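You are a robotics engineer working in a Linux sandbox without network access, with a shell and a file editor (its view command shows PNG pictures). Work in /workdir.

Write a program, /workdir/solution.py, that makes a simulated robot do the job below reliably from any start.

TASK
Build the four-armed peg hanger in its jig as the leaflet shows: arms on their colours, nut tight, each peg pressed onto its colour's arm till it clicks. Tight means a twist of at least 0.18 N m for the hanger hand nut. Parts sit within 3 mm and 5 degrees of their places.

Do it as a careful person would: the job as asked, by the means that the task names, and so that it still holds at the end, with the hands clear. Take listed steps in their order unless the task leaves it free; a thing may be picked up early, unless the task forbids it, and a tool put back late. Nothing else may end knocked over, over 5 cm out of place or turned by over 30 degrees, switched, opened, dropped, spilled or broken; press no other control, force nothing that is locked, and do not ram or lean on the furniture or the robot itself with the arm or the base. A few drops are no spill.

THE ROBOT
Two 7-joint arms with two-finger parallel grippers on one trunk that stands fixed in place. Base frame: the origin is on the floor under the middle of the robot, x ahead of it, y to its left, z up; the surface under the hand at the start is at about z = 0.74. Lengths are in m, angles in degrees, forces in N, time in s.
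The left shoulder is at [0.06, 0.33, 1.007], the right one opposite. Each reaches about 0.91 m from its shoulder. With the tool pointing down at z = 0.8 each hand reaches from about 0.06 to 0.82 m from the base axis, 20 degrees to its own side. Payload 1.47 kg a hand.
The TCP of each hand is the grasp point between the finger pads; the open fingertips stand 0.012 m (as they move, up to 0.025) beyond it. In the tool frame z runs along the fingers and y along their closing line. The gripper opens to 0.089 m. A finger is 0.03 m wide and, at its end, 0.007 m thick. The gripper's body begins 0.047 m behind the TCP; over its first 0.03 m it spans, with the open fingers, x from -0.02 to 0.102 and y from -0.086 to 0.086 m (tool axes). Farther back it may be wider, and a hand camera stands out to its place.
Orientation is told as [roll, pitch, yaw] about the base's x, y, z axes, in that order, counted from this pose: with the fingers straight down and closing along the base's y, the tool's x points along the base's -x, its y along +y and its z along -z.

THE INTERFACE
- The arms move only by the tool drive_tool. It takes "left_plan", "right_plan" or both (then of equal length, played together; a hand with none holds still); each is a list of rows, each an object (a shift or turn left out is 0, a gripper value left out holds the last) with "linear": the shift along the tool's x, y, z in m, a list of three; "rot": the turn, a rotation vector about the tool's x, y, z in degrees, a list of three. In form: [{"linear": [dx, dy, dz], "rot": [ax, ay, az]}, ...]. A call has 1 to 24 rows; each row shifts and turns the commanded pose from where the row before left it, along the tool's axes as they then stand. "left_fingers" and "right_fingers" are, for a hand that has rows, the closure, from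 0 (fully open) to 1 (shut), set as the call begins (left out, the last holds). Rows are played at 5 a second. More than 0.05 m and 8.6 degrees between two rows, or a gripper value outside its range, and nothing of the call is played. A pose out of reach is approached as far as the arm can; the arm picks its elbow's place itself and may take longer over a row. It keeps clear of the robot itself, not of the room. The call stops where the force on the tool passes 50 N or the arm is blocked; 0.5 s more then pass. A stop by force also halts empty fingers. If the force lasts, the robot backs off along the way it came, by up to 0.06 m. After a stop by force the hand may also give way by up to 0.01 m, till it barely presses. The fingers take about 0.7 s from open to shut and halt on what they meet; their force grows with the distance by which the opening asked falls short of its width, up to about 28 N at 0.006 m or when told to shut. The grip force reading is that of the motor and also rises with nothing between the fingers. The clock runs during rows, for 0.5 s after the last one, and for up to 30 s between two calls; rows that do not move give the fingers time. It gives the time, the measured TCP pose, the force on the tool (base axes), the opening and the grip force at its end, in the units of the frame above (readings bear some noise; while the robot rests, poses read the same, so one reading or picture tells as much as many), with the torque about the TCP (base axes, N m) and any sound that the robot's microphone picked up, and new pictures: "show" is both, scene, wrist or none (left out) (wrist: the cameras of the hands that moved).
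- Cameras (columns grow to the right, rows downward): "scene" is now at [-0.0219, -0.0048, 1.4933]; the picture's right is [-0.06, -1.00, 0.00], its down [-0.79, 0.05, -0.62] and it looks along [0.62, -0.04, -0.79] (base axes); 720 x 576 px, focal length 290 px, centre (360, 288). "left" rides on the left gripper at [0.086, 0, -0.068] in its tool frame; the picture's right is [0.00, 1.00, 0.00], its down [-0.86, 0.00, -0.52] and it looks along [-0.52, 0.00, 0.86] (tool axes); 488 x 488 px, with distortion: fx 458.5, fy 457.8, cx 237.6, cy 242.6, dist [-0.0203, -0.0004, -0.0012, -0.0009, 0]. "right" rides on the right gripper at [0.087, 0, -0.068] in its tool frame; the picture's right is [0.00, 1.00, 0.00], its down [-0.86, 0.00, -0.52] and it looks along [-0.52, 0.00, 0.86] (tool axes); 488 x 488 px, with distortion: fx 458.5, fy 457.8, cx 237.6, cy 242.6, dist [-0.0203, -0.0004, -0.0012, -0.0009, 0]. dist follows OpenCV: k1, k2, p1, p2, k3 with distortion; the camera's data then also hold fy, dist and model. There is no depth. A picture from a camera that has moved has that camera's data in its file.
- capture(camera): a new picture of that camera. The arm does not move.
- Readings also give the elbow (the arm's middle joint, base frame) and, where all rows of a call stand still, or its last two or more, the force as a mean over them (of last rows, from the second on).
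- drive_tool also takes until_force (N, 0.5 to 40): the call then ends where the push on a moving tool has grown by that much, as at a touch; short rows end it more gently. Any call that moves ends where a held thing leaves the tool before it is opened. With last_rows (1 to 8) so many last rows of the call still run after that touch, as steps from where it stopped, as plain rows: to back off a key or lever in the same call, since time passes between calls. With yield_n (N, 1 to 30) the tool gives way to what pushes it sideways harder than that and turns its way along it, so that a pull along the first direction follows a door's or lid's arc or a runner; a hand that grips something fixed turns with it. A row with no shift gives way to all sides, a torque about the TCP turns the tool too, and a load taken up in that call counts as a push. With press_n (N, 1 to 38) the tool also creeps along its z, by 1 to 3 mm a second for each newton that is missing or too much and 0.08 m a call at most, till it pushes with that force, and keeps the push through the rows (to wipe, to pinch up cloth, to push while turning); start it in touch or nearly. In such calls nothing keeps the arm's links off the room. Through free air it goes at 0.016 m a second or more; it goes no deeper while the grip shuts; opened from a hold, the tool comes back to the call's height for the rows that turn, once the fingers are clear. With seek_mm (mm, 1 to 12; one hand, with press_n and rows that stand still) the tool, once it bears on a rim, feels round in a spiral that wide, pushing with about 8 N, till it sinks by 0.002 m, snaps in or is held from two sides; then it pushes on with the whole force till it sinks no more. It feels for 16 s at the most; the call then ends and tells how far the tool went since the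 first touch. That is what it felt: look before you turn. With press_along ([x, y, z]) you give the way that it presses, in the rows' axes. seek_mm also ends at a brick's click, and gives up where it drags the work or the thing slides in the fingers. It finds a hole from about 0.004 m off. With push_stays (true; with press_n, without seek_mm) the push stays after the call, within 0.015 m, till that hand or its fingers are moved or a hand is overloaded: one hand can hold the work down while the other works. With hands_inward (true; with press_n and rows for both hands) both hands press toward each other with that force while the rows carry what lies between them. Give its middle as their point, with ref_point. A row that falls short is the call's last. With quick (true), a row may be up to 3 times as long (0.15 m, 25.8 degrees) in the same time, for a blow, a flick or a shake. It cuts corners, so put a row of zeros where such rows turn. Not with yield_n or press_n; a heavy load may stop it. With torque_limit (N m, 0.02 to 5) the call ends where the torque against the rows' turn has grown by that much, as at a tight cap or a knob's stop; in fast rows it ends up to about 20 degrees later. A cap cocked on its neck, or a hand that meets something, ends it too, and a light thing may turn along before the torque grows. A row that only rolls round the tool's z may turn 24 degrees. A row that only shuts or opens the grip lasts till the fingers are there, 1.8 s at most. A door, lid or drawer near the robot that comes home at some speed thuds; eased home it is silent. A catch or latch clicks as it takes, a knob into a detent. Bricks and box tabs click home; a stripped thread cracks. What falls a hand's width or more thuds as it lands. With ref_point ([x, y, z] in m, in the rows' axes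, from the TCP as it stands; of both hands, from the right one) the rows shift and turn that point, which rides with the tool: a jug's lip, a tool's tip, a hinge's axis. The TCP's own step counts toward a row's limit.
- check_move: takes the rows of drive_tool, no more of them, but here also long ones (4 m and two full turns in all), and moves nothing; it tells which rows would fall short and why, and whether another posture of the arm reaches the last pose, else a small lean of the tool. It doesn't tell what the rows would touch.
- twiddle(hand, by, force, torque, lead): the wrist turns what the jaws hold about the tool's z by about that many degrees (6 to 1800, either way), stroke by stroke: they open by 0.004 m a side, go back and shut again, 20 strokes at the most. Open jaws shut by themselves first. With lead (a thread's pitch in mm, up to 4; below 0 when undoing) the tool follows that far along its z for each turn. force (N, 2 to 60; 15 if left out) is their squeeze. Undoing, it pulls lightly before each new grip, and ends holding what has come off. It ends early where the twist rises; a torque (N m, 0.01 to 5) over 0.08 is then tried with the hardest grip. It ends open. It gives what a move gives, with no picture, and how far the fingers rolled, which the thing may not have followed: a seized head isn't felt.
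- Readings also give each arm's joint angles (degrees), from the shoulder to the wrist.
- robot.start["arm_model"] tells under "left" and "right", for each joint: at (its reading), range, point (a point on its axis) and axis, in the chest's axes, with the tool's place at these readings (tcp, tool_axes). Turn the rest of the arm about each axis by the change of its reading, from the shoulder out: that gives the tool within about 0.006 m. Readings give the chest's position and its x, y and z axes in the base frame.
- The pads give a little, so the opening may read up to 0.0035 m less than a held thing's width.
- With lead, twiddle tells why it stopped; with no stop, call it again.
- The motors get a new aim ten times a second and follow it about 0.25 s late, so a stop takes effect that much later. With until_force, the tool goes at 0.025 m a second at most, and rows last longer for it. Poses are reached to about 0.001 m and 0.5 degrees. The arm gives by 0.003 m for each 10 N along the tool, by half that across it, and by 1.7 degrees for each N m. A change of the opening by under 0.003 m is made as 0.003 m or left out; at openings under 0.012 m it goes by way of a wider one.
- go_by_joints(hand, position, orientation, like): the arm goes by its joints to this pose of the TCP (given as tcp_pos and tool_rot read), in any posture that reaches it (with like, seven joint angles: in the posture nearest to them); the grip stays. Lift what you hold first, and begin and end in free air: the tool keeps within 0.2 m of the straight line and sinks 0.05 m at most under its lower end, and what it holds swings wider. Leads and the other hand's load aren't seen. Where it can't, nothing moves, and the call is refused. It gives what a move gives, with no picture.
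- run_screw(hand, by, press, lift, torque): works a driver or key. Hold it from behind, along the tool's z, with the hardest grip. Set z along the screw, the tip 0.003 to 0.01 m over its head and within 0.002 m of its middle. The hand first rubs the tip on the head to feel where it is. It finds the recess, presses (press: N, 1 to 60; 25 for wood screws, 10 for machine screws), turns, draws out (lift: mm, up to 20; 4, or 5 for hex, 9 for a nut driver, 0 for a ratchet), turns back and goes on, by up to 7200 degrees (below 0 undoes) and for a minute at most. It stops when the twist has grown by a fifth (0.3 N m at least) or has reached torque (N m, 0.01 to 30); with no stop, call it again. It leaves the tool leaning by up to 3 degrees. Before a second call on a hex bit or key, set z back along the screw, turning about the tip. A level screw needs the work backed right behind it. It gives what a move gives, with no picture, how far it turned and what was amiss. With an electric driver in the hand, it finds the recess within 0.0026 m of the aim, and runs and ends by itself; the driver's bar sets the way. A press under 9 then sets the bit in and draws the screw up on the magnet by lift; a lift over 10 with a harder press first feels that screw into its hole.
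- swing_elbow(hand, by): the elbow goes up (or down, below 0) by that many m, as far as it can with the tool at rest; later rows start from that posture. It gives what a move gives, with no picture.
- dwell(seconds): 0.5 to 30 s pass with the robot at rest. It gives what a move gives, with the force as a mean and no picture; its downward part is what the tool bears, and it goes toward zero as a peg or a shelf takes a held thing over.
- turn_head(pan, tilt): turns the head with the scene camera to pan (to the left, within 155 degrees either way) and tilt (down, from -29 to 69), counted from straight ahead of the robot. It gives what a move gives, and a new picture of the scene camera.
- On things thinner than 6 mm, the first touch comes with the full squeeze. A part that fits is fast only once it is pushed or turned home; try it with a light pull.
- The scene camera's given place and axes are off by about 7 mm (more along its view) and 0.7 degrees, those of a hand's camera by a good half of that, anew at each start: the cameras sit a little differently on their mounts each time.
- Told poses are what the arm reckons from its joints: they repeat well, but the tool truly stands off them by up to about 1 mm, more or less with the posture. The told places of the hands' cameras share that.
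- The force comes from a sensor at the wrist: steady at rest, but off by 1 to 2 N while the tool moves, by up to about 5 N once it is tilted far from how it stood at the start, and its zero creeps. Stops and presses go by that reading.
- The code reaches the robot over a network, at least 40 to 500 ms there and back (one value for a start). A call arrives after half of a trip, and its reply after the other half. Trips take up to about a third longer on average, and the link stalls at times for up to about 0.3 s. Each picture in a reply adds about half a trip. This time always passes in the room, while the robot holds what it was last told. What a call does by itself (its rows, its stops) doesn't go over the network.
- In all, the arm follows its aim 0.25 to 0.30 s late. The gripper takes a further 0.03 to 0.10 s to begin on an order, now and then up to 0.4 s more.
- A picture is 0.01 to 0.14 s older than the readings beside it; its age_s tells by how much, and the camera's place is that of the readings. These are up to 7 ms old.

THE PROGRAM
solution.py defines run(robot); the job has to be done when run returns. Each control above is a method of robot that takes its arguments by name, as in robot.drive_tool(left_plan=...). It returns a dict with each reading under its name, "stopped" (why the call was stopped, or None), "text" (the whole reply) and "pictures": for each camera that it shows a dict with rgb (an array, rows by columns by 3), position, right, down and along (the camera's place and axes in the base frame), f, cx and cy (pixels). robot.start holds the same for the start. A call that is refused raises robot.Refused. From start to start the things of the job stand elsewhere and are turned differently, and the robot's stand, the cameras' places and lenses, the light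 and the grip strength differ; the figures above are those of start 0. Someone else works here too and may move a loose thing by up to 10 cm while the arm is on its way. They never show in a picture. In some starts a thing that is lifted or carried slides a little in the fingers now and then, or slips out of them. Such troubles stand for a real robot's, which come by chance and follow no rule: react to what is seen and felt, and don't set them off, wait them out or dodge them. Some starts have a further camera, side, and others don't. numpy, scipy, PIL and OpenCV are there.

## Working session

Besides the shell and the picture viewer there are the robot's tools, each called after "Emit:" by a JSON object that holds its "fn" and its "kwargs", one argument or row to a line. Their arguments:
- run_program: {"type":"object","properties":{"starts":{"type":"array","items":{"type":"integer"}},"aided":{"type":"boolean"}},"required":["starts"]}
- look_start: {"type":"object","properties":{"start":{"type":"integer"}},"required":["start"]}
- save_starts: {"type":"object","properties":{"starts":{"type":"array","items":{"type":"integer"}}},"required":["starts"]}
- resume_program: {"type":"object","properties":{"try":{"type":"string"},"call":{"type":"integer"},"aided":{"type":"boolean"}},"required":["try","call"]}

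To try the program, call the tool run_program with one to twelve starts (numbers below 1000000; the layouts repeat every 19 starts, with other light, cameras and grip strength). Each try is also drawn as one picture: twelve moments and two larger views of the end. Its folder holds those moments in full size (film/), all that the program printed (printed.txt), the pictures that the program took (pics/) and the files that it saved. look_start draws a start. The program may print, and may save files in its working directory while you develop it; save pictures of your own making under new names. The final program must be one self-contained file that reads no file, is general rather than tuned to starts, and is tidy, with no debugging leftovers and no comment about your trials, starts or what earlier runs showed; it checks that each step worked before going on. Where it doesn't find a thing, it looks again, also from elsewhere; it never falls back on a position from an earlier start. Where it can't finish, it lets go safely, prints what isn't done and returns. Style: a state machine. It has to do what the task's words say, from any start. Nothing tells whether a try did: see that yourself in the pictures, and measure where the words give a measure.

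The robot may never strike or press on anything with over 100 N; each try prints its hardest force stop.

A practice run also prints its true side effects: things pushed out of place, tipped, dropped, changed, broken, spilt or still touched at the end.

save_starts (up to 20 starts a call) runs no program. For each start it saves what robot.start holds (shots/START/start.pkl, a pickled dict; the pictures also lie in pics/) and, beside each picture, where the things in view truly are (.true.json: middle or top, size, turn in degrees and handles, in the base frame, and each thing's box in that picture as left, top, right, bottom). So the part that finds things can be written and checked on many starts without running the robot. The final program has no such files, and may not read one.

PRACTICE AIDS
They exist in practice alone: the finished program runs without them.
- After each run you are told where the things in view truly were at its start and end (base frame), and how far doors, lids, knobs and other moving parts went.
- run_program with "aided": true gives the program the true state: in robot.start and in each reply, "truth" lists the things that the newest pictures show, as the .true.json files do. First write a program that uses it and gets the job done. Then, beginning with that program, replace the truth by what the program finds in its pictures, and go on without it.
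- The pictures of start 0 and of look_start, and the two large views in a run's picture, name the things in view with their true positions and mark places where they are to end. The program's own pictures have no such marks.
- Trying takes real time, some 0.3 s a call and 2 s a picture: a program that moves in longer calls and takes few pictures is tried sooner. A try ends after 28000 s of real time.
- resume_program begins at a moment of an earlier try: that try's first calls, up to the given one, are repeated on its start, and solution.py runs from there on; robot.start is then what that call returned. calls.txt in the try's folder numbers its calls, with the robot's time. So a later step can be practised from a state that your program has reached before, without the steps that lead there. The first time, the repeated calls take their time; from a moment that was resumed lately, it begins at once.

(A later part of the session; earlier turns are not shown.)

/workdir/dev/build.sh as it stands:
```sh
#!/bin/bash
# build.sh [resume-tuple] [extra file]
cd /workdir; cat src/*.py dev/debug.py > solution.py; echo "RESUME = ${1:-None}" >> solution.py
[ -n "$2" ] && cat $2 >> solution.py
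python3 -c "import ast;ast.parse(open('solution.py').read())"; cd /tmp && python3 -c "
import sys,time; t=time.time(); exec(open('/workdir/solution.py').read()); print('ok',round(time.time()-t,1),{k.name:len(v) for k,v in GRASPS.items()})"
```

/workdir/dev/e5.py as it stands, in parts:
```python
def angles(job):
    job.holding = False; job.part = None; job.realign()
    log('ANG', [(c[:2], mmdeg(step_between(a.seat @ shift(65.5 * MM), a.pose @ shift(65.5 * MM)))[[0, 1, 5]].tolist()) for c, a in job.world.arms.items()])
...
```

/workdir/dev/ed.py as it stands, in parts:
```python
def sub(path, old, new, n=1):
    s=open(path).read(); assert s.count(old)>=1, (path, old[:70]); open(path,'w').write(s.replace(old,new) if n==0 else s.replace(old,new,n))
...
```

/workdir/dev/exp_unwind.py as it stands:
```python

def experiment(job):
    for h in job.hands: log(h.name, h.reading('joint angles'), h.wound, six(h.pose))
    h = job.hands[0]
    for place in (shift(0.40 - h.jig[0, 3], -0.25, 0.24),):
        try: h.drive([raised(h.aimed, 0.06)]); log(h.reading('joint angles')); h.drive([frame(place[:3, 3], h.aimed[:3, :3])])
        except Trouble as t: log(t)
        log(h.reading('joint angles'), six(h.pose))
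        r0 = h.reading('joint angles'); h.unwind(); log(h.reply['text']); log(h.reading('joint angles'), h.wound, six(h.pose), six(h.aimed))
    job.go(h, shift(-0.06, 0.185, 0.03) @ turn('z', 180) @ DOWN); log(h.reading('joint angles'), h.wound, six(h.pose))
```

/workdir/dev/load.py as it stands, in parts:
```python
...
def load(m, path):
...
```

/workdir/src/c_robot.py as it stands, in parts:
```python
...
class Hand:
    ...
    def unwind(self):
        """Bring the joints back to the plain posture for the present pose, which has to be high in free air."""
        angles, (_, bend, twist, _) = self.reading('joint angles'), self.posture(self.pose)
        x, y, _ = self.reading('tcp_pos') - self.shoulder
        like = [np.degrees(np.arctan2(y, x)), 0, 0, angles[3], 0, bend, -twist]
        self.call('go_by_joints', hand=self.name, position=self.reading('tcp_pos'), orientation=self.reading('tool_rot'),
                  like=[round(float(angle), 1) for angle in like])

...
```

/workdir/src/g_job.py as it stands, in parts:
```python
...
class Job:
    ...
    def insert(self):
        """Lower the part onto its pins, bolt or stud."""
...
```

```bash
cd /workdir && cat src/e_world.py src/f_plan.py
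```

```text
# ---------------------------------------------------------------- what lies where

FLAT = spread((3, 3, 0.2), (0.3, 0.3, 10))      # the doubt about a part that stands on a known level


class Part:
    """A part of the hanger. pose is None while its place is unknown."""

    def __init__(self, shape, colour):
        self.shape, self.colour = shape, colour
        self.pose = None
        self.doubt = None       # standard deviations of the pose
        self.seat = None        # where it sits in the hanger, once it is there
        self.inspected = False  # whether the pose is good enough to plan a grasp
        self.last_seen = np.zeros(3)

    def __str__(self):
        return f'{self.colour} {self.shape.name}'

    def forget(self):
        if self.pose is not None:
            self.last_seen = self.pose[:3, 3]
        self.pose, self.seat, self.inspected = None, None, False

    def blocks(self):
        return [apply(self.pose, block) for block in self.shape.blocks]


def off_line(arm):
    """How far a seated arm's outer stud lies to the side of where it should."""
    return abs((inverse(arm.seat) @ arm.pose @ shift(STUDS[-1] * MM))[1, 3])


class World:
    """The jig, the leaflet and the parts, as far as they have been seen."""

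    def __init__(self):
        self.arms = {colour: Part(ARM, colour) for colour in SEATS}
        self.hub, self.posts = Part(HUB, 'white'), Part(POSTS, 'wood')
        self.hub.pose = self.posts.pose = np.eye(4)
        self.plate, self.nut = Part(PLATE, 'white'), Part(NUT, 'orange')
        self.pegs = [Part(PEG, colour) for colour in PEG_ORDER for _ in STUDS]
        self.parts = [*self.arms.values(), self.plate, self.nut, *self.pegs]
        self.leaflet = leaflet_points(shift(0.16), -0.45, 0.45)     # as near as it may stand, until it is seen

    def landmark(self, part):
        """What a part is put on, or next to."""
        return self.arms[part.colour] if part.shape is PEG else self.plate if part.shape is NUT else self.hub

    def seen(self, but=None):
        return [part for part in (self.hub, self.posts, *self.parts) if part.pose is not None and part is not but]

    def others(self, but=None):
        """Everything that may hide a part, as (colour, piece)."""
        return ([(None, piece) for piece in CENTRE + HUB_PINS]
                + [(colour, apply(turn('z', angle), box((13, 45), (-12, 12), (-6, 0)))) for colour, angle in SEATS.items()]
                + [(part.colour, block) for part in self.seen(but) for block in part.blocks()])

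    def relief(self, but=None):
        relief = Relief([BOARD] + CENTRE + HUB_PINS + RACK_PINS)
        for part in self.seen(but):
            relief.add(apply(part.pose, part.shape.skin))
        relief.add(self.leaflet)
        return relief

    def undercut(self, but):
        loose = [block for part in self.seen(but) if part in self.parts and part.seat is None for block in part.blocks()]
        undercut = Undercut([BOARD, STAND] + POST_BLOCKS + RACK_PINS + loose, self.relief(but))
        undercut.add(self.leaflet)
        return undercut

    def measure(self, part, guess, doubt, pictures, blinds=(), **options):
        return measure(part.shape, part.colour, guess, doubt, pictures, self.others(part) + list(blinds), **options)

    def pegs_on(self, arm):
        """The pegs that sit on an arm, from the hub outward."""
        pegs = [peg for peg in self.pegs if peg.colour == arm.colour and peg.seat is not None]
        return sorted(pegs, key=lambda peg: np.linalg.norm(peg.pose[:2, 3]))

    def follow(self, arm, pictures, blinds=()):
        """Measure how a seated arm has swung on its pins, taking its pegs along. Tells whether it was seen."""
        guess = arm.seat @ nudge(step_between(arm.seat, arm.pose) * (0.6, 1, 0, 0, 0, 1))
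        fit = self.measure(arm, guess, spread((2, 2, 0.1), (0.1, 0.1, 4)), pictures, blinds, reaches=(24, 12, 6, 3, 2),
                           axes=guess @ shift(np.mean(HOLES) * MM))
        if fit.support < 0.5 or fit.count < 25:
            return False
        change = level(fit.pose, 0) @ inverse(arm.pose)
        for part in [arm] + self.pegs_on(arm):
            part.pose = change @ part.pose
        return True

    def read_rack(self, pictures):
        """Take missing pegs from the rack's pins that are seen to bear one of their colour."""
        head = box((-3, 3), (-4, 0, 4), (20, 30, 40, 46, 52))
        for pose in RACK:
            if any(np.linalg.norm(part.pose[:3, 3] - pose[:3, 3]) < 15 * MM for part in self.seen()):
                continue
            views = [(picture, picture.project(apply(pose, head))) for picture in pictures]
            views = [(picture, pixels) for picture, pixels in views if picture.shows(pixels).all()]
            shares = {colour: sorted(picture.at(picture.masks[colour], pixels).mean() for picture, pixels in views)
                      for colour in SEATS}
            colour = max(shares, key=lambda colour: sum(shares[colour]))
            missing = [peg for peg in self.pegs if peg.pose is None and peg.colour == colour]
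            if missing and len(views) > 1 and shares[colour][-2] > 0.7:
                missing[0].pose, missing[0].doubt, missing[0].inspected = pose, FLAT, True

    def take_stock(self, pictures):
        """Find the loose parts anew in pictures of the whole table."""
        loose = [part for part in self.parts if part.seat is None]
        for part in loose:
            part.forget()
        self.read_rack(pictures)
        for part in loose:
            for clump in self.traces(part, pictures)[:4] if part.pose is None else ():
                middle = clump.mean(0)
                showing = [picture for picture in pictures if picture.shows(picture.project(middle[None]), 30).all()]
                showing.sort(key=lambda picture: np.linalg.norm(picture.camera[:3, 3] - middle))
                if showing and self.identify(part, clump, showing[:4]):
                    break

    def traces(self, part, pictures, around=None):
        """Clumps of a part's colour that no known thing explains, anywhere on the table or around a point."""
        if around is None:
            spacing, low, high = 4 * MM, SEARCH_FROM, SEARCH_TO
        else:
            spacing, low, high = 2.5 * MM, around[:2] - part.shape.size - 40 * MM, around[:2] + part.shape.size + 40 * MM
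        spots = np.stack(np.meshgrid(*map(np.arange, low, high, (spacing, spacing)), [0.0]), -1).reshape(-1, 3)
        leaflet = Relief([])
        leaflet.add(self.leaflet)
        spots = spots[leaflet.under(spots, 0) < TABLE_Z + 15 * MM]
        ground, top = Relief([BOARD]).under(spots, 0), self.relief(part).under(spots, 16 * MM)
        heights = np.arange(spacing / 2, 0.056 if part.shape is PEG else 0.03, spacing)[:, None, None] * (0, 0, 1)
        spots = np.concatenate([spots + ground[:, None] * (0, 0, 1), (spots + top[:, None] * (0, 0, 1))[top > -15 * MM]])
        points = (spots + heights).reshape(-1, 3).astype(np.float32)
        others = self.others(part)
        views = [(picture, *unexplained(picture, part.colour, others)) for picture in pictures]
        votes = carve(points, views)
        found = clumps(points, np.where(votes >= min(2, len(pictures)), votes, 0), spacing)
        return [clump for clump in found if 0.3 < np.ptp(clump, axis=0).max() / (2 * part.shape.size) < 1.7]

    def identify(self, part, clump, pictures):
        """Take a clump for a part if the part's outline fits it."""
        fit = recognise(part.shape, part.colour, clump, pictures, self.others(part))
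        if fit.support < 0.6 or fit.count < 40 or apply(fit.pose, part.shape.cloud)[:, 2].min() < TABLE_Z - 6 * MM:
            return False
        if part.shape is NUT and lean(fit.pose) > 90:
            fit = fit._replace(pose=fit.pose @ shift(z=2 * NUT.middle[2]) @ turn('x', 180))
        part.pose, part.doubt = fit.pose, spread(1, 2)
        ground = BOARD_Z if fit.pose[2, 3] > (BOARD_Z + TABLE_Z) / 2 else TABLE_Z
        if lean(fit.pose) < 7 and abs(fit.pose[2, 3] - ground) < 2.5 * MM:
            flat = self.measure(part, level(fit.pose, ground), FLAT, pictures)
            if flat.support > fit.support - 0.1:
                part.pose, part.doubt = flat.pose, FLAT
        return True


# ---------------------------------------------------------------- choosing grasps

APPROACH = 45 * MM      # the last stretch to a part, along the fingers
SPARE_OPENING, RELEASE_OPENING = 14 * MM, 9 * MM        # more than a part's width
DARING = 20             # the cost of a grasp whose fingers may brush something
AMPLE = 20              # so many grasps to choose from are enough
SLIP_STEPS, SLIP_OPENING = 3, 6 * MM        # how a part that is laid down is let go
PUSH_GAP = 2 * MM       # between the fingers and a part that they are about to push

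# Ways to reach round a part, as room gets scarce: the spare opening, the margin that is given up, and the cost.
REACHES = [(SPARE_OPENING, 0, 0), (9 * MM, 0, 1), (5 * MM, 0, 4), (5 * MM, 2 * MM, DARING)]

# pose is the tool in the held part's frame; askew tells that the jaws hold it by two edges, not by two faces;
# opening is that with which the part is approached
Grasp = namedtuple('Grasp', 'pose width cost askew opening', defaults=[FULL_OPENING])
Option = namedtuple('Option', 'cost hand grasp')
Shove = namedtuple('Shove', 'hand grasp way dragging')      # grasp is where the shut fingers begin


def grasps_at(axes, centre, depth, width, cost, pitches, askew=False):
    """Grasps from the z side of axes, closing along their y, with the fingertips depth (mm) beyond centre (mm)."""
    found = []
    for flip, pitch in itertools.product((0, 180), pitches):
        tool = turn('y', pitch) @ turn('z', flip) @ DOWN @ shift(z=depth(abs(np.radians(pitch))) * MM - fingertip(width * MM))
        found.append(Grasp(shift(*np.multiply(centre, MM)) @ axes @ tool, width * MM, cost + (pitch / 35) ** 2, askew))
    return found


def above(height):
    """The depth that keeps the fingertips' corners no more than height (mm) under the centre, whatever the pitch."""
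    return lambda pitch: (height - 15 * np.sin(pitch)) / np.cos(pitch)


def arm_grasps():
    """Grasps from all round an arm. Those from its sides keep between the studs."""
    found = []
    for roll in range(-180, 180, 10):
        axes, skew = turn('x', roll), abs((roll + 45) % 90 - 45)
        width, across = np.ptp(BAR @ axes[:3, 1]) / MM, abs(axes[1, 1]) > 0.8
        places = [(x, (x / 35) ** 2) for x in (0, -15, 15, -30, 30, -45, 45, -58, 58)] if across else \
            [(-36, 1), (-50, 2), (5.5, 2), (45.5, 3)]
        depths = [(3.2, 0)] if roll % 180 == 0 else [(5, 0), (1, 1), (-2, 3)] if skew == 0 else [(5, 0), (3, 1), (1.5, 3)]
        for (x, cost), (depth, extra) in itertools.product(places, depths):
            found += grasps_at(axes, (x, 0, 5), above(depth), width, cost + extra + 2 * (skew > 0),
                               (0, 14, -14, 26, -26), skew > 0)
    return found


def round_grasps(centre, depths, width, pitches):
    return [grasp for yaw in range(0, 180, 15) for depth, cost in depths
            for grasp in grasps_at(turn('z', yaw), centre, depth, width, cost, pitches)]


def peg_grasps():
    """Grasps by a peg's flat sides, dearer where the camera would look straight down the peg, and by its edges.

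    Those from across it or from its foot serve only to move one that has fallen over.
    """
    def either_way(*pitches):
        return sorted({side * pitch for pitch in pitches for side in (1, -1)})

    found = grasps_at(np.eye(4), (0, 0, 42), lambda pitch: 11, 12, 0, either_way(0, 12, 22, 30, 37, 46))
    found = [grasp._replace(cost=grasp.cost + (max(0, grasp.pose[2, 0] - 0.25) / 0.16) ** 2) for grasp in found]
    found += grasps_at(turn('z', 90), (0, 0, 42), above(4.5), 14, 4, either_way(42))
    for side, (yaw, height, width) in itertools.product((90, -90), ((0, 8, 12), (0, 24, 12), (0, 42, 12), (90, 10, 26), (90, 46, 14))):
        found += grasps_at(turn('z', yaw) @ turn('y', side), (0, 0, height), above(3.7), width, 6, either_way(0, 14, 27, 40))
    return found


GRASPS = {
    ARM: arm_grasps(),
    PLATE: round_grasps((0, 0, 9), [(above(3.4), 0)], 28, (0, 12, -12)),
    NUT: round_grasps((0, 0, 8), [(above(5), 0), (above(1), 1)], 31, (0, 15, -15, 30, -30))
    + round_grasps((0, 0, 8), [(lambda pitch: 4, 1), (lambda pitch: 0, 2), (lambda pitch: -2, 4)], 31,
                   (30, -30, 45, -45, 60, -60, 75, -75)),
    PEG: peg_grasps()}

# the tool poses, and the openings, with which a peg that lies down can be taken by its head and stood up
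RAISING = np.array([grasp.pose for grasp in GRASPS[PEG] if 129 < lean(grasp.pose) < 135 and grasp.pose[2, 3] > 60 * MM])
RAISING_OPENINGS = 14 * MM, 28 * MM

# How a part may be let go on the board: an axis, its tilt about that then, the tilt at which it rests, and the cost.
LAYINGS = {
    ARM: [('x', 0, 0, 0)] + [('x', side * tilt, side * rest, cost) for side in (1, -1) for tilt, rest, cost in (
        (22, 0, 1), (40, 0, 2), (50, 0, 4), (90, 90, 15), (102, 90, 16), (137, 137, 30))],
    PLATE: [('x', 0, 0, 0), ('x', 20, 0, 3)],
    NUT: [('x', 0, 0, 0), ('x', 20, 0, 3), ('x', 40, 0, 5)],
    PEG: [('x', 0, 0, 0)] + [(axis, side * tilt, side * tilt, 20) for side in (1, -1) for axis, tilt in (('x', 90), ('y', 95))]}
DROPS = [(2 * MM, 0), (6 * MM, 5), (15 * MM, 40)]       # from how high, where the gripper is in the way, and the cost


def rolled(grasp, opening):
    """An askew grasp on an arm, after the jaws have rolled the arm as far as their opening shows."""
    for roll in sorted(range(-60, 61), key=abs):
        pose = frame(ARM.middle) @ turn('x', roll) @ frame(-ARM.middle) @ grasp.pose
        if np.ptp(BAR @ pose[:3, 1]) < opening + 0.6 * MM:
            return grasp._replace(pose=pose, width=opening)
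    return grasp


def backed(poses, distance=APPROACH):
    return poses @ shift(z=-distance)


def slipped(poses, steps):
    """Tool poses after steps that open the fingers by SLIP_OPENING each, and slide the lower one out level."""
    poses, rise = poses.copy(), poses[..., 2:3, 1]
    poses[..., :3, 3] += steps * np.concatenate([-10 * MM * rise * poses[..., :2, 1], SLIP_OPENING / 2 * abs(rise)], -1)
    return poses


def effort(hand, poses):
    """The cost of holding the tool in poses."""
    tilt = 180 - lean(poses)
    return hand.strain(poses) + np.where(tilt < 52, (tilt / 30) ** 2, np.inf)


def access(hand, poses, openings, relief, risk=0.0):
    """The cost of working at poses: within reach, free at the openings, and at the last one on the way in."""
    costs = effort(hand, poses) + hand.strain(backed(poses)) / 4
    checks = [(each, 0, relief) for each in openings] + [(openings[-1], 0.3, relief), (openings[-1], 1, relief.whole)]
    for opening, share, things in checks:
        left = np.flatnonzero(costs < np.inf)
        costs[left[Gripper(opening).room(things, backed(poses[left], share * APPROACH), -risk) < 0]] = np.inf
    left = np.flatnonzero(costs < np.inf)
    costs[left[Gripper(openings[-1]).room(relief, poses[left], 4 * MM) < 0]] += 1.5
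    return costs


def pick_options(hands, part, relief, way=(0, 0, 0)):
    """Every grasp with which a hand can take a part where it lies, or some way from there, the cheapest first."""
    options, alike = [], {}
    for grasp in GRASPS[part.shape]:
        alike.setdefault(round(grasp.width, 3), []).append(grasp)
    for hand, (width, grasps) in itertools.product(hands, alike.items()):
        poses = frame(way) @ part.pose @ np.array([grasp.pose for grasp in grasps])
        left = np.flatnonzero(effort(hand, poses) < np.inf)
        for spare, risk, extra in REACHES:
            costs = access(hand, poses[left], (width, width + spare), relief, risk) + extra + hand.parked / 2
            options += [Option(cost + grasps[index].cost, hand, grasps[index]._replace(opening=width + spare))
                        for cost, index in zip(costs, left) if cost < np.inf]
            left = left[costs == np.inf]
    return sorted(options, key=lambda option: option.cost)


def pushes(part, axes):
    """Poses from which shut fingers push a part's top along the y of axes, and their costs."""
    points = apply(inverse(axes) @ part.pose, part.shape.skin)
    points = points[abs(points[:, 0]) < 12 * MM]
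    poses, costs = [], []
    for depth, roll, pitch, flip in itertools.product((7, 5, 3.5), (0, 8, 16, 24, 32), (0, 14, -14, 26, -26), (0, 180)):
        height = points[:, 2].max() - depth * MM
        tool = turn('yx', (pitch, roll)) @ turn('z', flip) @ DOWN
        tips = apply(tool, box((-15, 15), (-7, 7), [fingertip(0) / MM]))
        front = tips[np.argsort(tips[:, 1])[2:]]
        behind = points[points[:, 2] > height - MM, 1].min() - PUSH_GAP - front[:, 1].max()
        poses.append(axes @ shift(-front[:, 0].mean(), behind, height - front[:, 2].min()) @ tool)
        costs.append(7 - depth + abs(pitch) / 14)
    return np.array(poses), np.array(costs)


def drags(part):
    """Poses from which shut fingers come down on a part, at its middle or near an end, and their costs."""
    points = apply(part.pose, part.shape.cloud)
    middle = np.r_[points[:, :2].mean(0), points[:, 2].max() + PUSH_GAP]
    along = np.r_[np.linalg.svd((points - middle)[:, :2], full_matrices=False)[2][0], 0] * part.shape.size
    poses, costs = [], []
    for way, tilt, spin in itertools.product(range(0, 360, 20), (0, 18, 34, 48), range(0, 360, 90)):
        tool = turn('ZYZ', (way, tilt, spin)) @ DOWN
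        tips = apply(tool, box((-15, 15), (-7, 7), [fingertip(0) / MM]))
        lowest = tips[tips[:, 2] < tips[:, 2].min() + MM].mean(0)
        for share in (0, 0.6, -0.6):
            poses.append(frame(middle + share * along - lowest) @ tool)
            costs.append(2 + 3 * abs(share))
    return np.array(poses), np.array(costs)


def choice(options):
    """How wide a choice of grasps there is, up to an ample one."""
    return min(AMPLE, sum(1 if option.cost < DARING else 0.1 for option in options))


def best_shove(hands, part, relief, present):
    """How to slide a part over the table to where the choice of grasps is widest; None unless that beats the present one.

    The fingers push it from behind or, where they can't, drag it by its top.
    """
    best, most = None, 1.5 * present
    middle = shift(*apply(part.pose, part.shape.middle[None])[0, :2]) @ turn('z', heading(part.pose))
    for dragging, angles, distances in ((False, range(0, 360, 90), (3, 4.5, 6, 8, 11, 16, 26)),
                                        (True, range(0, 360, 30), (10, 20, 32, 46, 62, 80, 100, 125, 150))):
        for angle in angles if best is None else ():
            axes = middle @ turn('z', angle)
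            poses, costs = drags(part) if dragging else pushes(part, axes)
            totals = np.array([costs + access(hand, poses, [0], relief) for hand in hands])
            for distance in np.multiply(distances, MM):
                way = axes[:3, 1] * distance
                for hand, row in zip(hands, totals):
                    left = np.flatnonzero(row < np.inf)
                    row[left] += access(hand, frame(way + PUSH_GAP * axes[:3, 1]) @ poses[left], [0], relief) / 4
                if totals.min() == np.inf or relief.room(frame(way) @ part.pose, part.shape.cloud, 2 * MM) < -3 * MM:
                    break
                merit = choice(pick_options(hands, part, relief.whole, way)) * (1 - 2 * distance)
                if merit > most:
                    side, index = np.unravel_index(totals.argmin(), totals.shape)
                    best, most = Shove(hands[side], Grasp(inverse(part.pose) @ poses[index], 0, 0, False, 0), way, dragging), merit
    return best


def is_square(grasp):
    """Whether a grasp holds a peg from above by its flat sides."""
    return lean(grasp.pose) > 132 and abs(grasp.pose[1, 1]) > 0.9


def best_seat(hand, part, grasp, seats, relief):
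    """The cost and the pose of the best of the seats for a part in a grasp."""
    if grasp.askew or part.shape is NUT and lean(grasp.pose) < 176 or part.shape is PEG and not is_square(grasp):
        return np.inf, None
    costs = access(hand, seats @ grasp.pose, (grasp.width, grasp.width + RELEASE_OPENING), relief)
    return costs.min(), seats[costs.argmin()]


def direct_option(part, options, seats, relief):
    """The option that takes a part to a seat most easily, with the whole cost; or None."""
    best = None
    for option in options:
        if best and option.cost >= best.cost:
            break
        cost = option.cost + best_seat(option.hand, part, option.grasp, seats, relief)[0]
        if cost < (best.cost if best else np.inf):
            best = option._replace(cost=cost)
    return best


def stopovers(hands, part, seats, relief):
    """Poses in which a part may be let go on a free spot of the board, and the cost of going on from each.

    From there it is to go to its seat or, if it is a peg that lies down, to be stood up.
    """
    shape = part.shape
    seating = [(hand, np.array([grasp.pose for grasp in GRASPS[shape] if grasp.cost < 2
                                and best_seat(hand, part, grasp, seats, relief)[0] < np.inf])) for hand in hands]
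    raising = [(hand, RAISING if shape is PEG else ()) for hand in hands]
    spots = np.array([shift(x, y, BOARD_Z) @ turn('z', yaw) for x in np.arange(-0.12, 0.12, 0.03)
                      for y in np.arange(-0.33, 0.34, 0.03) for yaw in range(0, 360, 30)])
    poses, costs = [], []
    for axis, tilt, rest, cost in LAYINGS[shape]:
        let_go, rested = (raised(tilted, -apply(tilted, shape.cloud)[:, 2].min())
                          for tilted in (turn(axis, angle) @ frame(-shape.middle) for angle in (tilt, rest)))
        placed = apply(spots @ rested, shape.cloud[::4])
        on_board = ((placed[..., :2] > BOARD[0, :2] + 12 * MM) & (placed[..., :2] < BOARD[-1, :2] - 12 * MM)).all((1, 2))
        free = spots[on_board & (relief.under(placed, 26 * MM).max(1) < BOARD_Z + MM)]
        further = np.full(len(free), 12.0)
        for hand, grasps in raising if rest else seating:
            if len(grasps) and len(free):
                tools = (free @ rested)[:, None] @ grasps
                handiest = tools[np.arange(len(free)), effort(hand, tools).argmin(1)]
                further = np.minimum(further, access(hand, handiest, RAISING_OPENINGS, relief) if rest else effort(hand, handiest))
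        cramped = relief.under(apply(free, shape.middle[None])[:, 0], 76 * MM) > -40 * MM
        poses.append(free @ let_go)
        costs.append(cost + further + 3 * cramped)
    return np.concatenate(poses), np.concatenate(costs)


def best_stopover(hand, grasp, poses, costs, relief):
    """The cost and the pose of the best of the stopovers for a part in a grasp."""
    ranks = costs + effort(hand, poses @ grasp.pose)
    order = np.argsort(ranks)[:np.isfinite(ranks).sum()]
    order = order[np.unique(np.geomspace(1, len(order), 150).astype(int)) - 1] if len(order) else order
    best = np.inf, None
    for drop, extra in DROPS:
        if len(order) and ranks.min() + extra < best[0]:
            places = raised(poses[order], drop)
            tools = places @ grasp.pose
            totals = (costs[order] + extra + access(hand, tools, (grasp.width, grasp.width + 4 * MM), relief) / 2
                      + access(hand, slipped(tools, SLIP_STEPS), [grasp.width + SLIP_STEPS * SLIP_OPENING], relief) / 2)
            best = min(best, (totals.min(), places[totals.argmin()]), key=lambda each: each[0])
    return best
```

```bash
cd /workdir && cat src/d_scene.py; cat dev/debug.py; cat dev/t19.py; cat dev/ed.py; cat dev/fk.py
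```

```text
# ---------------------------------------------------------------- the room that the hands have

CELL = 2 * MM
UNDERSIDE = -16 * MM        # the height up to which there is room under the hanger
CRUISE = 30 * MM        # the least height of the TCP on longer ways
AREA_FROM, AREA_TO = np.array([-0.36, -0.66]), np.array([0.52, 0.66])


class Relief:
    """The highest thing over each spot of the table."""

    def __init__(self, pieces):
        heights = np.full(np.rint((AREA_TO - AREA_FROM) / CELL).astype(int), TABLE_Z, np.float32)
        for piece in sorted(pieces, key=lambda piece: piece[:, 2].max()):
            outline = cv2.convexHull(np.rint((piece[:, 1::-1] - AREA_FROM[::-1]) / CELL * 16).astype(np.int32))
            cv2.fillConvexPoly(heights, outline, float(piece[:, 2].max()), shift=4)
        self.heights = heights
        self.grown = {}
        self.whole = self       # what is met on a way from above

    @staticmethod
    def cells(points):
        limit = np.rint((AREA_TO - AREA_FROM) / CELL) - 1
        return tuple(np.moveaxis(np.clip(np.rint((points[..., :2] - AREA_FROM) / CELL), 0, limit).astype(int), -1, 0))

    def add(self, points):
        np.maximum.at(self.heights, self.cells(points), points[:, 2])
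        self.grown = {}

    def under(self, points, margin):
        """The greatest height within a margin of each point."""
        radius = int(round(margin / CELL))
        if radius not in self.grown:
            disc = cv2.getStructuringElement(cv2.MORPH_ELLIPSE, (2 * radius + 1,) * 2)
            self.grown[radius] = cv2.dilate(self.heights, disc)
        return self.grown[radius][self.cells(points)]

    def room(self, poses, points, margin):
        """How far each pose could sink before one of its points meets something."""
        poses = np.reshape(poses, (-1, 4, 4)).astype(np.float32)
        room = []
        for first in range(0, len(poses), 200):
            placed = apply(poses[first:first + 200], points.astype(np.float32))
            room.append((placed[..., 2] - self.under(placed, margin)).min(-1))
        return np.concatenate(room) if room else np.zeros(0)


class Undercut(Relief):
    """A relief with room under the hanger: low points meet only the pieces that stand on the table."""

    def __init__(self, pieces, whole):
        super().__init__(pieces)
        self.whole = whole

    def under(self, points, margin):
        return np.where(points[..., 2] < UNDERSIDE, super().under(points, margin), self.whole.under(points, margin))


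class Gripper:
    """Points on the gripper's surface at one opening."""
    made = {}
    body = surface_points(BODY, 13 * MM)

    def __new__(cls, opening):
        key = int(round(opening / (2 * MM)))
        if key not in cls.made:
            cls.made[key] = gripper = super().__new__(cls)
            gripper.fingers = surface_points(finger_pieces(2 * MM * key), 5 * MM)
            gripper.knuckles = surface_points(knuckle_pieces(2 * MM * key), 7 * MM)
        return cls.made[key]

    def room(self, relief, poses, extra=0.0):
        """How far each pose could sink and still keep a safe distance from everything."""
        return np.min([relief.room(poses, self.fingers, 2 * MM + extra) - 1.5 * MM,
                       relief.room(poses, self.knuckles, 6 * MM + extra) - 4 * MM,
                       relief.room(poses, self.body, 10 * MM + extra) - 6 * MM], 0)


def viewpoints(hand, points, distance, count, relief):
    """Reachable, free tool poses from which the camera sees points from different sides, in a handy order.

    Where the gripper has no room at the distance asked for, it stands farther back.
    """
    tilts = [(0, 0), (12, 0), (-12, 0), (24, 0), (-24, 0), (36, 0), (-36, 0), (0, 12), (0, -12), (0, 24), (0, -24)]
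    poses = np.array([turn('z', yaw) @ DOWN @ turn('yx', tilt) for yaw in range(0, 360, 15) for tilt in tilts] * 3)
    farther = np.repeat((0, 0.05, 0.1), len(poses) // 3)
    cameras = poses @ hand.camera
    looks = cameras[:, :3, 2]
    eyes = points.mean(0) - (distance + farther[:, None]) * looks
    poses[:, :3, 3] = eyes - cameras[:, :3, 3]
    sight = points[:, None] + (eyes[:, None, None] - points[:, None]) * np.linspace(0.1, 0.9, 40)[:, None]
    blocked = (relief.under(sight, 0) > sight[..., 2]).any(-1).mean(-1)
    slant = np.degrees(np.arccos(-looks[:, 2]))
    costs = hand.strain(poses) + ((180 - lean(poses)) / 24) ** 2 + 5 * blocked + np.clip(slant - 40, 0, None) / 4 + 60 * farther
    costs[Gripper(FULL_OPENING).room(relief.whole, poses, 10 * MM) < 10 * MM] = np.inf
    twists = hand.posture(poses).twist - hand.posture(hand.pose).twist
    chosen, ranks = [], costs + abs(twists) / 150
    while len(chosen) < count and ranks.min() < np.inf:
        chosen.append(ranks.argmin())
        apart = np.degrees(np.arccos(np.clip(looks @ looks[chosen].T, -1, 1))).min(1)
        ranks = np.where(apart > 12, costs - np.minimum(apart, 48) / 10, np.inf)
    chosen.sort(key=lambda index: twists[index])
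    return poses[chosen[::-1] if chosen and abs(twists[chosen[-1]]) < abs(twists[chosen[0]]) else chosen]


def route(hand, goal, opening, relief, load=None):
    """Poses that lead to a goal: up as far as need be, across, and down. load holds a carried part's points."""
    start, gripper = hand.aimed, Gripper(opening)
    shoulder = apply(inverse(hand.jig), hand.shoulder[None])[0]

    def within_reach(pose):
        inward = unit((shoulder - pose[:3, 3]) * (1, 1, 0))
        return frame(1.1 * max(0.0, 6 * MM - hand.posture(pose).spare) * inward) @ pose

    def room(poses):
        room = gripper.room(relief, poses, 6 * MM)
        return room if load is None else np.minimum(room, relief.room(poses, load, 10 * MM))

    best = None
    lowest = CRUISE if gap(start, goal)[0] > 40 * MM else -np.inf
    for upright in (False, True):
        for height in np.arange(max(min(start[2, 3], goal[2, 3]), lowest), 0.4, 0.015):
            corners = [raised(pose, max(0.0, height - pose[2, 3])) for pose in (start, goal)]
            if upright:
                corners[1:1] = [frame(pose[:3, 3], Rotation.from_rotvec(swing(pose[:3, 2], -np.eye(3)[2])).as_matrix()
                                      @ pose[:3, :3]) for pose in corners]
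            corners = [within_reach(pose) for pose in corners]
            across = [corners[0]] + [pose for a, b in zip(corners, corners[1:]) for pose in hand.sweep(a, b)]
            between = [a @ nudge(step_between(a, b) * share) for a, b in zip(across, across[1:]) for share in (1 / 3, 2 / 3)]
            if room(np.array(across + between)).min() > 6 * MM:
                spare, bend, twist, _ = hand.posture(np.array(across))
                fault = max(0, 15 - bend.min()) + max(0, abs(twist).max() - 170) + max(0, -spare.min() / MM)
                if best is None or fault < best[0]:
                    best = fault, across + [goal]
                break
        if best and best[0] == 0:
            break
    if best is None:
        raise Trouble('no free way')
    path = [start] + best[1]
    return [b for a, b in zip(path, path[1:]) if max(gap(a, b)) > 1e-6] or [goal]


# ================= development wrapper (not part of the final program)
import pickle, time, traceback, os
np.set_printoptions(suppress=True, linewidth=250, precision=2)
LOG = open('log.txt', 'w'); PICS = []; CALLS = [0]; SNAPS = {}; JOB = [None]
def log(*a): print(*a, file=LOG, flush=True)
def six(p): return np.r_[p[:3, 3] / MM, Rotation.from_matrix(p[:3, :3]).as_euler('xyz', degrees=True)].round(2)
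def mmdeg(s): return np.r_[s[:3] / MM, np.degrees(s[3:])].round(2)

class Spy:
    def __init__(self, robot): self._r = robot; self.start = robot.start; self.Refused = robot.Refused
    def __getattr__(self, name):
        def f(**k):
            r = getattr(self._r, name)(**k); CALLS[0] += 1
            if name != 'capture':
                h = k.get('hand') or ('left' if 'left_plan' in k else 'right')
                extra = [l for l in r['text'].splitlines() if not l.startswith(('t:', 'left_', 'right_', 'chest', 'head', 'stops so far')) and 'joints allow' not in l]
                extra = [l.replace('the force on the tool changed by as much as was asked; the commanded pose now lies on the row\'s line, as far along as the tool got', 'TOUCH') for l in extra]
                if abs(r[h + '_elbow'][1]) > 0.46: extra.append(f'ELBOW {r[h + "_elbow"]}')
                o = ' '.join(f'{a[-7:]}={np.round(b, 2)}' for a, b in k.items() if 'plan' not in a and a != 'hand')
                log(f'    #{CALLS[0]} t{r["t"]} {h[0]} {name if name != "drive_tool" else len(k[h + "_plan"])}', o or '', r[h + '_tcp_pos'], r[h + '_tool_rot'] if np.linalg.norm(r[h + '_force']) > 3 else '', 'F', r[h + '_force'], 'T', r[h + '_wrist_torque'], 'w', r[h + '_grip_width'], r[h + '_grip_force'], ' | '.join(extra)[:600])
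            return r
        return f

_look = Hand.look
def look(self):
    p = _look(self); p.index = len(PICS)
    PICS.append(dict(hand=self.name, opening=p.opening, told=p.told, told_tool=p.told_tool, focal=p.focal, centre=p.centre, distortion=p.distortion,
                     raw=cv2.imencode('.png', p.raw)[1], tag=STATE[0], call=CALLS[0]))
    log(f'   pic {p.index} #{CALLS[0]} off', mmdeg(self.offset)[:3], 'J', self.reading('joint angles')); return p
Hand.look = look
MEASURES = []
_wm = World.measure
def wm(self, part, guess, doubt, pictures, blinds=(), **o):
    f = _wm(self, part, guess, doubt, pictures, blinds, **o); ax = o.get('axes', guess)
    log(f'   measure {part} pics {[p.index for p in pictures]} sup {f.support:.2f} n {f.count} pose', six(f.pose), 'step', mmdeg(step_between(ax, f.pose @ inverse(guess) @ ax)))
    MEASURES.append(dict(part=self.parts.index(part) if part in self.parts else -1, guess=guess, doubt=doubt, pics=[p.index for p in pictures], o=o, fit=tuple(f), poses=[q.pose for q in self.parts]))
    return f
World.measure = wm
_rec = recognise
def recognise(shape, colour, clump, pictures, others):
    f = _rec(shape, colour, clump, pictures, others)
    log(f'   recognise {colour} {shape.name} pics {[p.index for p in pictures]} clump {len(clump)} {(clump.mean(0) / MM).round()} sup {f.support:.2f} n {f.count} pose', six(f.pose)); return f

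STATE = ['']
STOP = lambda job: False
_lg = Job.open_up
def lg(self, *a):
    if self.seat is not None: log('  let go', self.part, mmdeg(step_between(self.seat, self.hand.pose @ inverse(self.grasp.pose))), self.hand.clicked)
    return _lg(self, *a)
Job.open_up = lg
HAND_KEYS = ('jig', 'mount', 'told_mount', 'offset', 'white_gain', 'aim', 'parked', 'shoulder', 'reply', 'clicked')
def snapshot(job, name):
    idx = lambda p: None if p is None else job.world.parts.index(p)
    rest = {k: v for k, v in job.__dict__.items() if k not in ('hands', 'world', 'part', 'hand', 'grasp', 'attempts', 'misses', 'hindrances', 'corrections', 'trouble', 'pictures', 'to_review', 'find_jig')}
    return pickle.dumps(dict(state=name, hands={h.name: {k: ({a: b for a, b in h.reply.items() if a not in ('pictures', 'truth')} if k == 'reply' else getattr(h, k)) for k in HAND_KEYS} for h in job.hands},
                parts=[{k: v for k, v in p.__dict__.items() if k != 'shape'} for p in job.world.parts], part=idx(job.part),
                hand=job.hand and job.hand.name, grasp=job.grasp and tuple(job.grasp), rest=rest))
def wrap(name):
    f = getattr(Job, name)
    def g(self, *a):
        STATE[0] = name; SNAPS[CALLS[0], name] = snapshot(self, name); t0 = time.process_time()
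        log(f'STATE {name} #{CALLS[0]} {self.part}')
        if name in ('press_home', 'tighten'): log('  short', mmdeg(step_between(self.seat, self.hand.pose @ inverse(self.grasp.pose))), 'seat', six(self.seat))
        if name == 'straighten' and self.hand.clicked: log('  let go', self.part, mmdeg(step_between(self.seat, self.held)), 'True+')
        if name == 'review': log('  OFF', [round(off_line(a) / MM, 1) for a in self.world.arms.values()])
        if name == 'next_step' and STOP(self): return self.withdraw
        try: r = f(self, *a)
        except Trouble as t: log('TROUBLE', type(t).__name__, t); raise
        except Exception: log('TROUBLE', traceback.format_exc()); raise
        if name == 'survey':
            for h in self.hands: log('  CAL', h.name, six(h.jig), mmdeg(step_between(np.eye(4), h.mount)), (h.told_mount[:3, 3] / MM).round(2), h.white_gain)
            log('  missing', [str(p) for p in self.world.parts if p.pose is None], 'leaflet', (self.world.leaflet[[0, -1]] / MM).round().tolist())
        if name in ('plan', 'pick', 'deliver'): log('  grasp', self.hand.name, six(self.grasp.pose), 'askew', self.grasp.askew, 'w', round(self.grasp.width, 4), round(self.grasp.opening, 4), 'cpu', round(time.process_time() - t0, 1))
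        return r
    g.__name__ = name
    setattr(Job, name, g)
for n in 'find_jig survey next_step examine search plan pick deliver set_down insert verify tighten review recover withdraw give_up press_home take_stock straighten realign shove'.split():
    if hasattr(Job, n): wrap(n)

def restore(robot, path, call, name):
    d = pickle.load(open(path, 'rb')); s = pickle.loads(d['snaps'][call, name])
    job = Job.__new__(Job); job.hands = []; job.world = World(); job.world.leaflet = d['leaflet']
    for n in ('right', 'left'):
        h = Hand.__new__(Hand); h.robot, h.name, h.side, h.clicked = robot, n, 1 if n == 'left' else -1, False; h.__dict__.update(s['hands'][n]); job.hands.append(h)
    for p, v in zip(job.world.parts, s['parts']): p.__dict__.update(v)
    job.part = None if s['part'] is None else job.world.parts[s['part']]
    job.hand = next((h for h in job.hands if h.name == s['hand']), None); g = s['grasp']; job.grasp = g and (Grasp(g[0], g[2], g[3], False) if np.ndim(g[1]) else Grasp(*g))
    job.attempts = Counter(); job.misses = Counter(); job.hindrances = Counter(); job.corrections = Counter(); job.trouble = None; job.calibrated = True; job.seat = None; job.__dict__.update({k: v for k, v in s['rest'].items() if k != 'seats'}); CALLS[0] = call
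    return job

def run(robot):
    spy = Spy(robot)
    job = restore(spy, *RESUME) if RESUME else Job(spy)
    try:
        if 'experiment' in globals(): experiment(job)
        else:
            if RESUME: job.find_jig = getattr(job, RESUME[2])
            job.run()
    except Exception: log(traceback.format_exc()); print(traceback.format_exc()[-600:])
    finally:
        pickle.dump(dict(hands={h.name: {k: getattr(h, k) for k in HAND_KEYS[:5] + ('shoulder',)} for h in job.hands}, pics=PICS, snaps=SNAPS, measures=MEASURES, leaflet=job.world.leaflet.astype(np.float32)), open('dump.pkl', 'wb'))
import sys,time; sys.path.insert(0,'dev')
from load import *
m=lib(); MM=1e-3
def hands_at(s):
    out=[]
    for n in ('right','left'):
        H=m.Hand.__new__(m.Hand); H.__dict__.update(s['hands'][n]); H.name=n; H.side=1 if n=='left' else -1; out.append(H)
    return out
def job_at(run,key):
    d=pickle.load(open(f'runs/{run}/dump.pkl','rb')); w,s=world_at(m,d,key); part=w.parts[s['part']]
    job=m.Job.__new__(m.Job); job.hands=hands_at(s); job.world=w; job.part=part
    job.attempts=m.Counter(); job.misses=m.Counter(); job.hindrances=m.Counter()
    if 'places' in s['rest']: job.places=s['rest']['places']
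    else: job.places=m.inverse(w.landmark(part).pose)@s['rest']['seats']
    return job
def chain(run,key,fix=None):
    job=job_at(run,key); w,part=job.world,job.part
    if fix is not None: part.pose=fix(part.pose)
    print(run,part,six(part.pose),'leaflet',(w.leaflet[[0,-1]]*1e3).round().tolist())
    for i in range(5):
        t=time.time()
        print('  options',len(m.pick_options(job.hands,part,w.relief(part))))
        try: job.plan()
        except m.Trouble as e: print('  ',e); return
        g=job.grasp; tool=part.pose@g.pose
        print('  pick',job.hand.name,six(g.pose),g.askew,'tool',six(tool)[:3],'lean',round(180-m.lean(tool)),'spare',round(float(job.hand.posture(tool).spare),3),'cpu',round(time.time()-t,1))
        part.pose=None; relief=w.relief()
        c,seat=m.best_seat(job.hand,part,g,job.seats,relief)
        if c<np.inf: print('  seat',round(c,1)); return
        c,pose=m.best_stopover(job.hand,g,*m.stopovers(job.hands,part,job.seats,relief),relief)
        print('  lay',round(c,1),six(pose),'lean',round(180-m.lean(pose@g.pose)))
        roll=six(pose)[3]; rest=min(m.LAYINGS[part.shape],key=lambda l:abs(l[0]-roll))[1]
        mid=m.apply(pose,part.shape.middle[None])[0]; p=m.shift(*mid[:2],0)@m.turn('z',m.heading(pose))@m.turn('x',rest)@m.frame(-part.shape.middle)
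        part.pose=m.raised(p,m.BOARD_Z-m.apply(p,part.shape.cloud)[:,2].min())
if __name__=='__main__':
    chain('015_start45',(188,'plan'))
    chain('015_start48',(208,'plan'))
def sub(path, old, new, n=1):
    s=open(path).read(); assert s.count(old)>=1, (path, old[:70]); open(path,'w').write(s.replace(old,new) if n==0 else s.replace(old,new,n))
A,B,C,D,W,F,G=['/workdir/src/'+x for x in 'a_geom.py b_vision.py c_robot.py d_scene.py e_world.py f_plan.py g_job.py'.split()]
DBG='/workdir/dev/debug.py'
import pickle,numpy as np,re,sys
from scipy.spatial.transform import Rotation as R
s=pickle.load(open('shots/18/start.pkl','rb'))
def fk(n,q):
    m=s['arm_model'][n]; T=np.eye(4); pts=[]
    for a,p,ax,qq in zip(m['at'],m['point'],m['axis'],q):
        p=np.array(p)
        pts.append((T@np.r_[p,1])[:3])
        M=np.eye(4); M[:3,:3]=R.from_rotvec(np.radians(qq-a)*np.array(ax)).as_matrix(); M[:3,3]=p-M[:3,:3]@p
        T=T@M
    return np.array(pts)+s['chest position']
if __name__=='__main__':
    for n in ('left','right'):
        print(n,s['arm_model'][n])
    for l in open('runs/006_start18/printed.txt'):
        m=re.match(r'(\w+) travel (\[.*?\]).*None (\[.*?\])',l)
        if m:
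            q=eval(m[3]); p=fk(m[1],q); print(m[1],m[2],q,'elbow',p[3].round(2),'wrist',p[5].round(2))
```

```bash
cd /workdir && python3 -c "
import pickle,numpy as np
np.set_printoptions(suppress=True,linewidth=200,precision=3)
s=pickle.load(open('shots/18/start.pkl','rb'))
for n in ('left','right'):
    m=s['arm_model'][n]
    print(n,{k:np.array(v) for k,v in m.items()})
R=np.load('/tmp/R.npy'); print(R.shape)
k=abs(R[:,3])<20
print(R[k][::60][:25].round(1))
"
```

```text
left {'at': array([  63.32,  -30.42,  -23.66,  110.52,  -11.81,   97.54, -138.97]), 'range': array([[-175.,  175.],
       [-116.,  118.],
       [-175.,  175.],
       [  -3.,  181.],
       [-175.,  175.],
       [ -95.,  178.],
       [-175.,  175.]]), 'point': array([[ 0.06 ,  0.33 ,  0.   ],
       [ 0.06 ,  0.33 ,  0.   ],
       [-0.007,  0.463,  0.253],
       [ 0.031,  0.435,  0.277],
       [ 0.29 ,  0.231,  0.397],
       [ 0.29 ,  0.231,  0.397],
       [ 0.347,  0.181,  0.3  ]]), 'axis': array([[ 0.   ,  0.   , -1.   ],
       [ 0.893,  0.449,  0.   ],
       [ 0.227, -0.452, -0.862],
       [ 0.663,  0.721, -0.203],
       [-0.748,  0.651, -0.132],
       [ 0.657,  0.754, -0.   ],
       [-0.   ,  0.001,  1.   ]]), 'slides': array([False, False, False, False, False, False, False]), 'tcp': array([0.347, 0.18 , 0.151]), 'tool_axes': array([[-1.   ,  0.   , -0.   ],
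       [ 0.   ,  1.   , -0.001],
       [ 0.   , -0.001, -1.   ]])}
right {'at': array([  58.43,  -19.81,  -19.37,  105.29,   -6.49,   93.54, -140.26]), 'range': array([[-175.,  175.],
       [-116.,  118.],
       [-175.,  175.],
       [  -3.,  181.],
       [-175.,  175.],
       [ -95.,  178.],
       [-175.,  175.]]), 'point': array([[ 0.06 , -0.33 ,  0.   ],
       [ 0.06 , -0.33 ,  0.   ],
       [ 0.008, -0.415,  0.276],
       [ 0.047, -0.384,  0.292],
       [ 0.312, -0.175,  0.39 ],
       [ 0.312, -0.175,  0.39 ],
       [ 0.371, -0.127,  0.293]]), 'axis': array([[ 0.   ,  0.   ,  1.   ],
       [-0.852,  0.524,  0.   ],
       [-0.177, -0.289,  0.941],
       [-0.64 ,  0.76 ,  0.112],
       [ 0.768,  0.638,  0.06 ],
       [-0.639,  0.769, -0.001],
       [-0.001, -0.001, -1.   ]]), 'slides': array([False, False, False, False, False, False, False]), 'tcp': array([ 0.37 , -0.127,  0.143]), 'tool_axes': array([[-1.   ,  0.   ,  0.001],
       [ 0.   ,  1.   , -0.001],
       [-0.001, -0.001, -1.   ]])}
(2754, 10)
[[  -1.    59.6   -4.7  -18.8  100.1   -1.6   84.3 -139.    84.3 -140.3]
 [  -1.    15.7   -8.7    6.6   97.9    1.1   90.7   97.5   90.7   98.3]
 [   1.    12.6   36.1   13.1   87.4   -9.1   57.3   -1.8   57.     7.2]
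 [   1.   -13.1    3.9    9.9   97.2   -0.5   79.2   57.    79.2  -56.4]
 [  -1.    23.9   -2.4   13.   125.8   -1.1   68.2   -7.6   68.3   -7.1]
 [   1.    40.6   41.7  -11.8   68.1    8.    70.8   89.1   70.5  -93.3]
 [   1.    22.3   39.5  -14.5   79.8   10.5   61.9  111.2   61.4 -116.9]
 [   1.    27.5   50.7   -1.    55.9  -29.8   66.5   81.9   66.7  -82.2]
 [  -1.    24.    28.4   -0.6   98.7    0.2   53.1  -22.1   53.1  -21.8]
 [   1.     1.7   17.3    1.8   80.4   -0.4   82.3  -11.2   82.3   11.6]
 [  -1.    31.2   15.8  -15.7  121.1   13.    32.6 -113.9   32.  -108.4]
 [  -1.   -50.9  -52.7   16.9  139.3   13.6   92.1  110.1   89.4  128. ]
 [  -1.    44.2    2.   -19.3  134.3  -10.8   52.  -132.6   52.1 -131.9]
 [  -1.    21.4   30.6   -9.9   95.6   21.2   67.2  131.6   65.9  134.9]
 [  -1.     9.8   31.5   -8.8  100.5    5.7   48.3  -31.4   48.2  -27.5]
 [  -1.    16.8   38.7   -2.3   74.4    8.8   57.    55.8   56.9   56.6]
 [   1.    25.    10.1   -9.1   88.3    1.7   81.8  136.    81.8 -137.1]
 [  -1.    11.4   -0.6   19.2  125.8    0.3   54.7   75.5   54.7   75.6]
 [  -1.    11.3   21.8   -7.5  106.8    3.2   51.6  -42.7   51.6  -40.4]
 [  -1.    11.   -10.3   14.6  113.4    2.5   76.5 -140.1   76.4 -137.8]
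 [  -1.   -18.1   35.8   13.9   87.9   -9.7   57.4  -76.5   56.9  -82.1]
 [  -1.    18.1   24.8   -7.8  103.4    4.5   51.6   28.8   51.5   31.6]]
```

```bash
cd /workdir && python3 - <<'E'
import sys; sys.path.insert(0,'dev')
from ed import *
sub(C,"like = [np.degrees(np.arctan2(y, x)), 0, 0, angles[3], 0, bend, -twist]","like = [-self.side * np.degrees(np.arctan2(y, x)), 0, 0, angles[3], 0, bend, -self.side * twist]")
E
dev/build.sh '("/workdir/runs/023_start83/dump.pkl", 279, "recover")' dev/exp_unwind.py; grep -n "pic \|STATE\|TROUBLE" runs/023_start83/log.txt | sed -n 1,200p | cut -c1-170 | tail -60
```

```text
ok 1.7 {'arm': 6060, 'clamp plate': 72, 'nut': 816, 'peg': 166}
361:STATE examine #247 green arm
364:   pic 60 #250 off [-0.05  0.38 -0.08] J [109.2, 7.8, -102.9, 138.2, 11.2, 44.2, 103.3]
366:   pic 61 #252 off [-0.15  0.65  0.26] J [112.8, -5.8, -103.9, 134.7, -8.0, 44.3, -0.3]
369:   pic 62 #255 off [-0.16  0.32  0.17] J [88.3, -11.3, -78.2, 138.7, -15.4, 44.6, -113.8]
371:STATE plan #255 green arm
373:STATE pick #255 green arm
375:   pic 63 #257 off [-0.1   0.62  0.11] J [87.1, 8.0, -73.8, 139.9, -11.8, 42.6, -36.5]
384:   pic 64 #265 off [-0.37  0.78  0.18] J [83.6, 10.9, -72.1, 140.4, -7.7, 40.8, -41.6]
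388:STATE deliver #265 green arm
390:STATE set_down #265 green arm
394:   pic 65 #269 off [-0.22 -0.38 -0.29] J [145.9, -27.5, -162.9, 152.7, -65.5, -42.3, 98.3]
405:STATE examine #277 green arm
408:TROUBLE Trouble the right hand did not get where it was sent: None
409:STATE recover #279 green arm
411:STATE take_stock #280 green arm
413:TROUBLE Trouble the right hand did not get where it was sent: None
414:STATE recover #281 green arm
416:STATE next_step #282 green arm
417:STATE examine #282 green arm
419:TROUBLE Trouble the right hand did not get where it was sent: None
420:STATE recover #283 green arm
422:STATE next_step #284 green arm
423:STATE examine #284 green arm
425:TROUBLE Trouble the right hand did not get where it was sent: None
426:STATE recover #285 green arm
428:STATE next_step #286 green arm
429:STATE examine #286 green arm
431:TROUBLE Trouble the right hand did not get where it was sent: None
432:STATE recover #287 green arm
433:STATE take_stock #287 green arm
435:TROUBLE Trouble the right hand did not get where it was sent: None
436:STATE recover #288 green arm
437:STATE next_step #288 green arm
438:STATE examine #288 green arm
440:TROUBLE Trouble the right hand did not get where it was sent: None
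441:STATE recover #289 green arm
442:STATE next_step #289 green arm
443:STATE examine #289 green arm
445:TROUBLE Trouble the right hand did not get where it was sent: None
446:STATE recover #290 green arm
448:STATE next_step #291 green arm
449:STATE examine #291 green arm
451:TROUBLE Trouble the right hand did not get where it was sent: None
452:STATE recover #292 green arm
453:STATE take_stock #292 green arm
455:TROUBLE Trouble the right hand did not get where it was sent: None
456:STATE recover #293 green arm
457:STATE next_step #293 green arm
458:STATE examine #293 green arm
460:TROUBLE Trouble the right hand did not get where it was sent: None
461:STATE recover #294 green arm
462:STATE next_step #294 green arm
463:STATE examine #294 green arm
465:TROUBLE Trouble the right hand did not get where it was sent: None
466:STATE recover #295 green arm
467:STATE next_step #295 green arm
468:STATE examine #295 green arm
470:TROUBLE Trouble the right hand did not get where it was sent: None
471:STATE give_up #296 green arm
472:STATE withdraw #296 green arm
```

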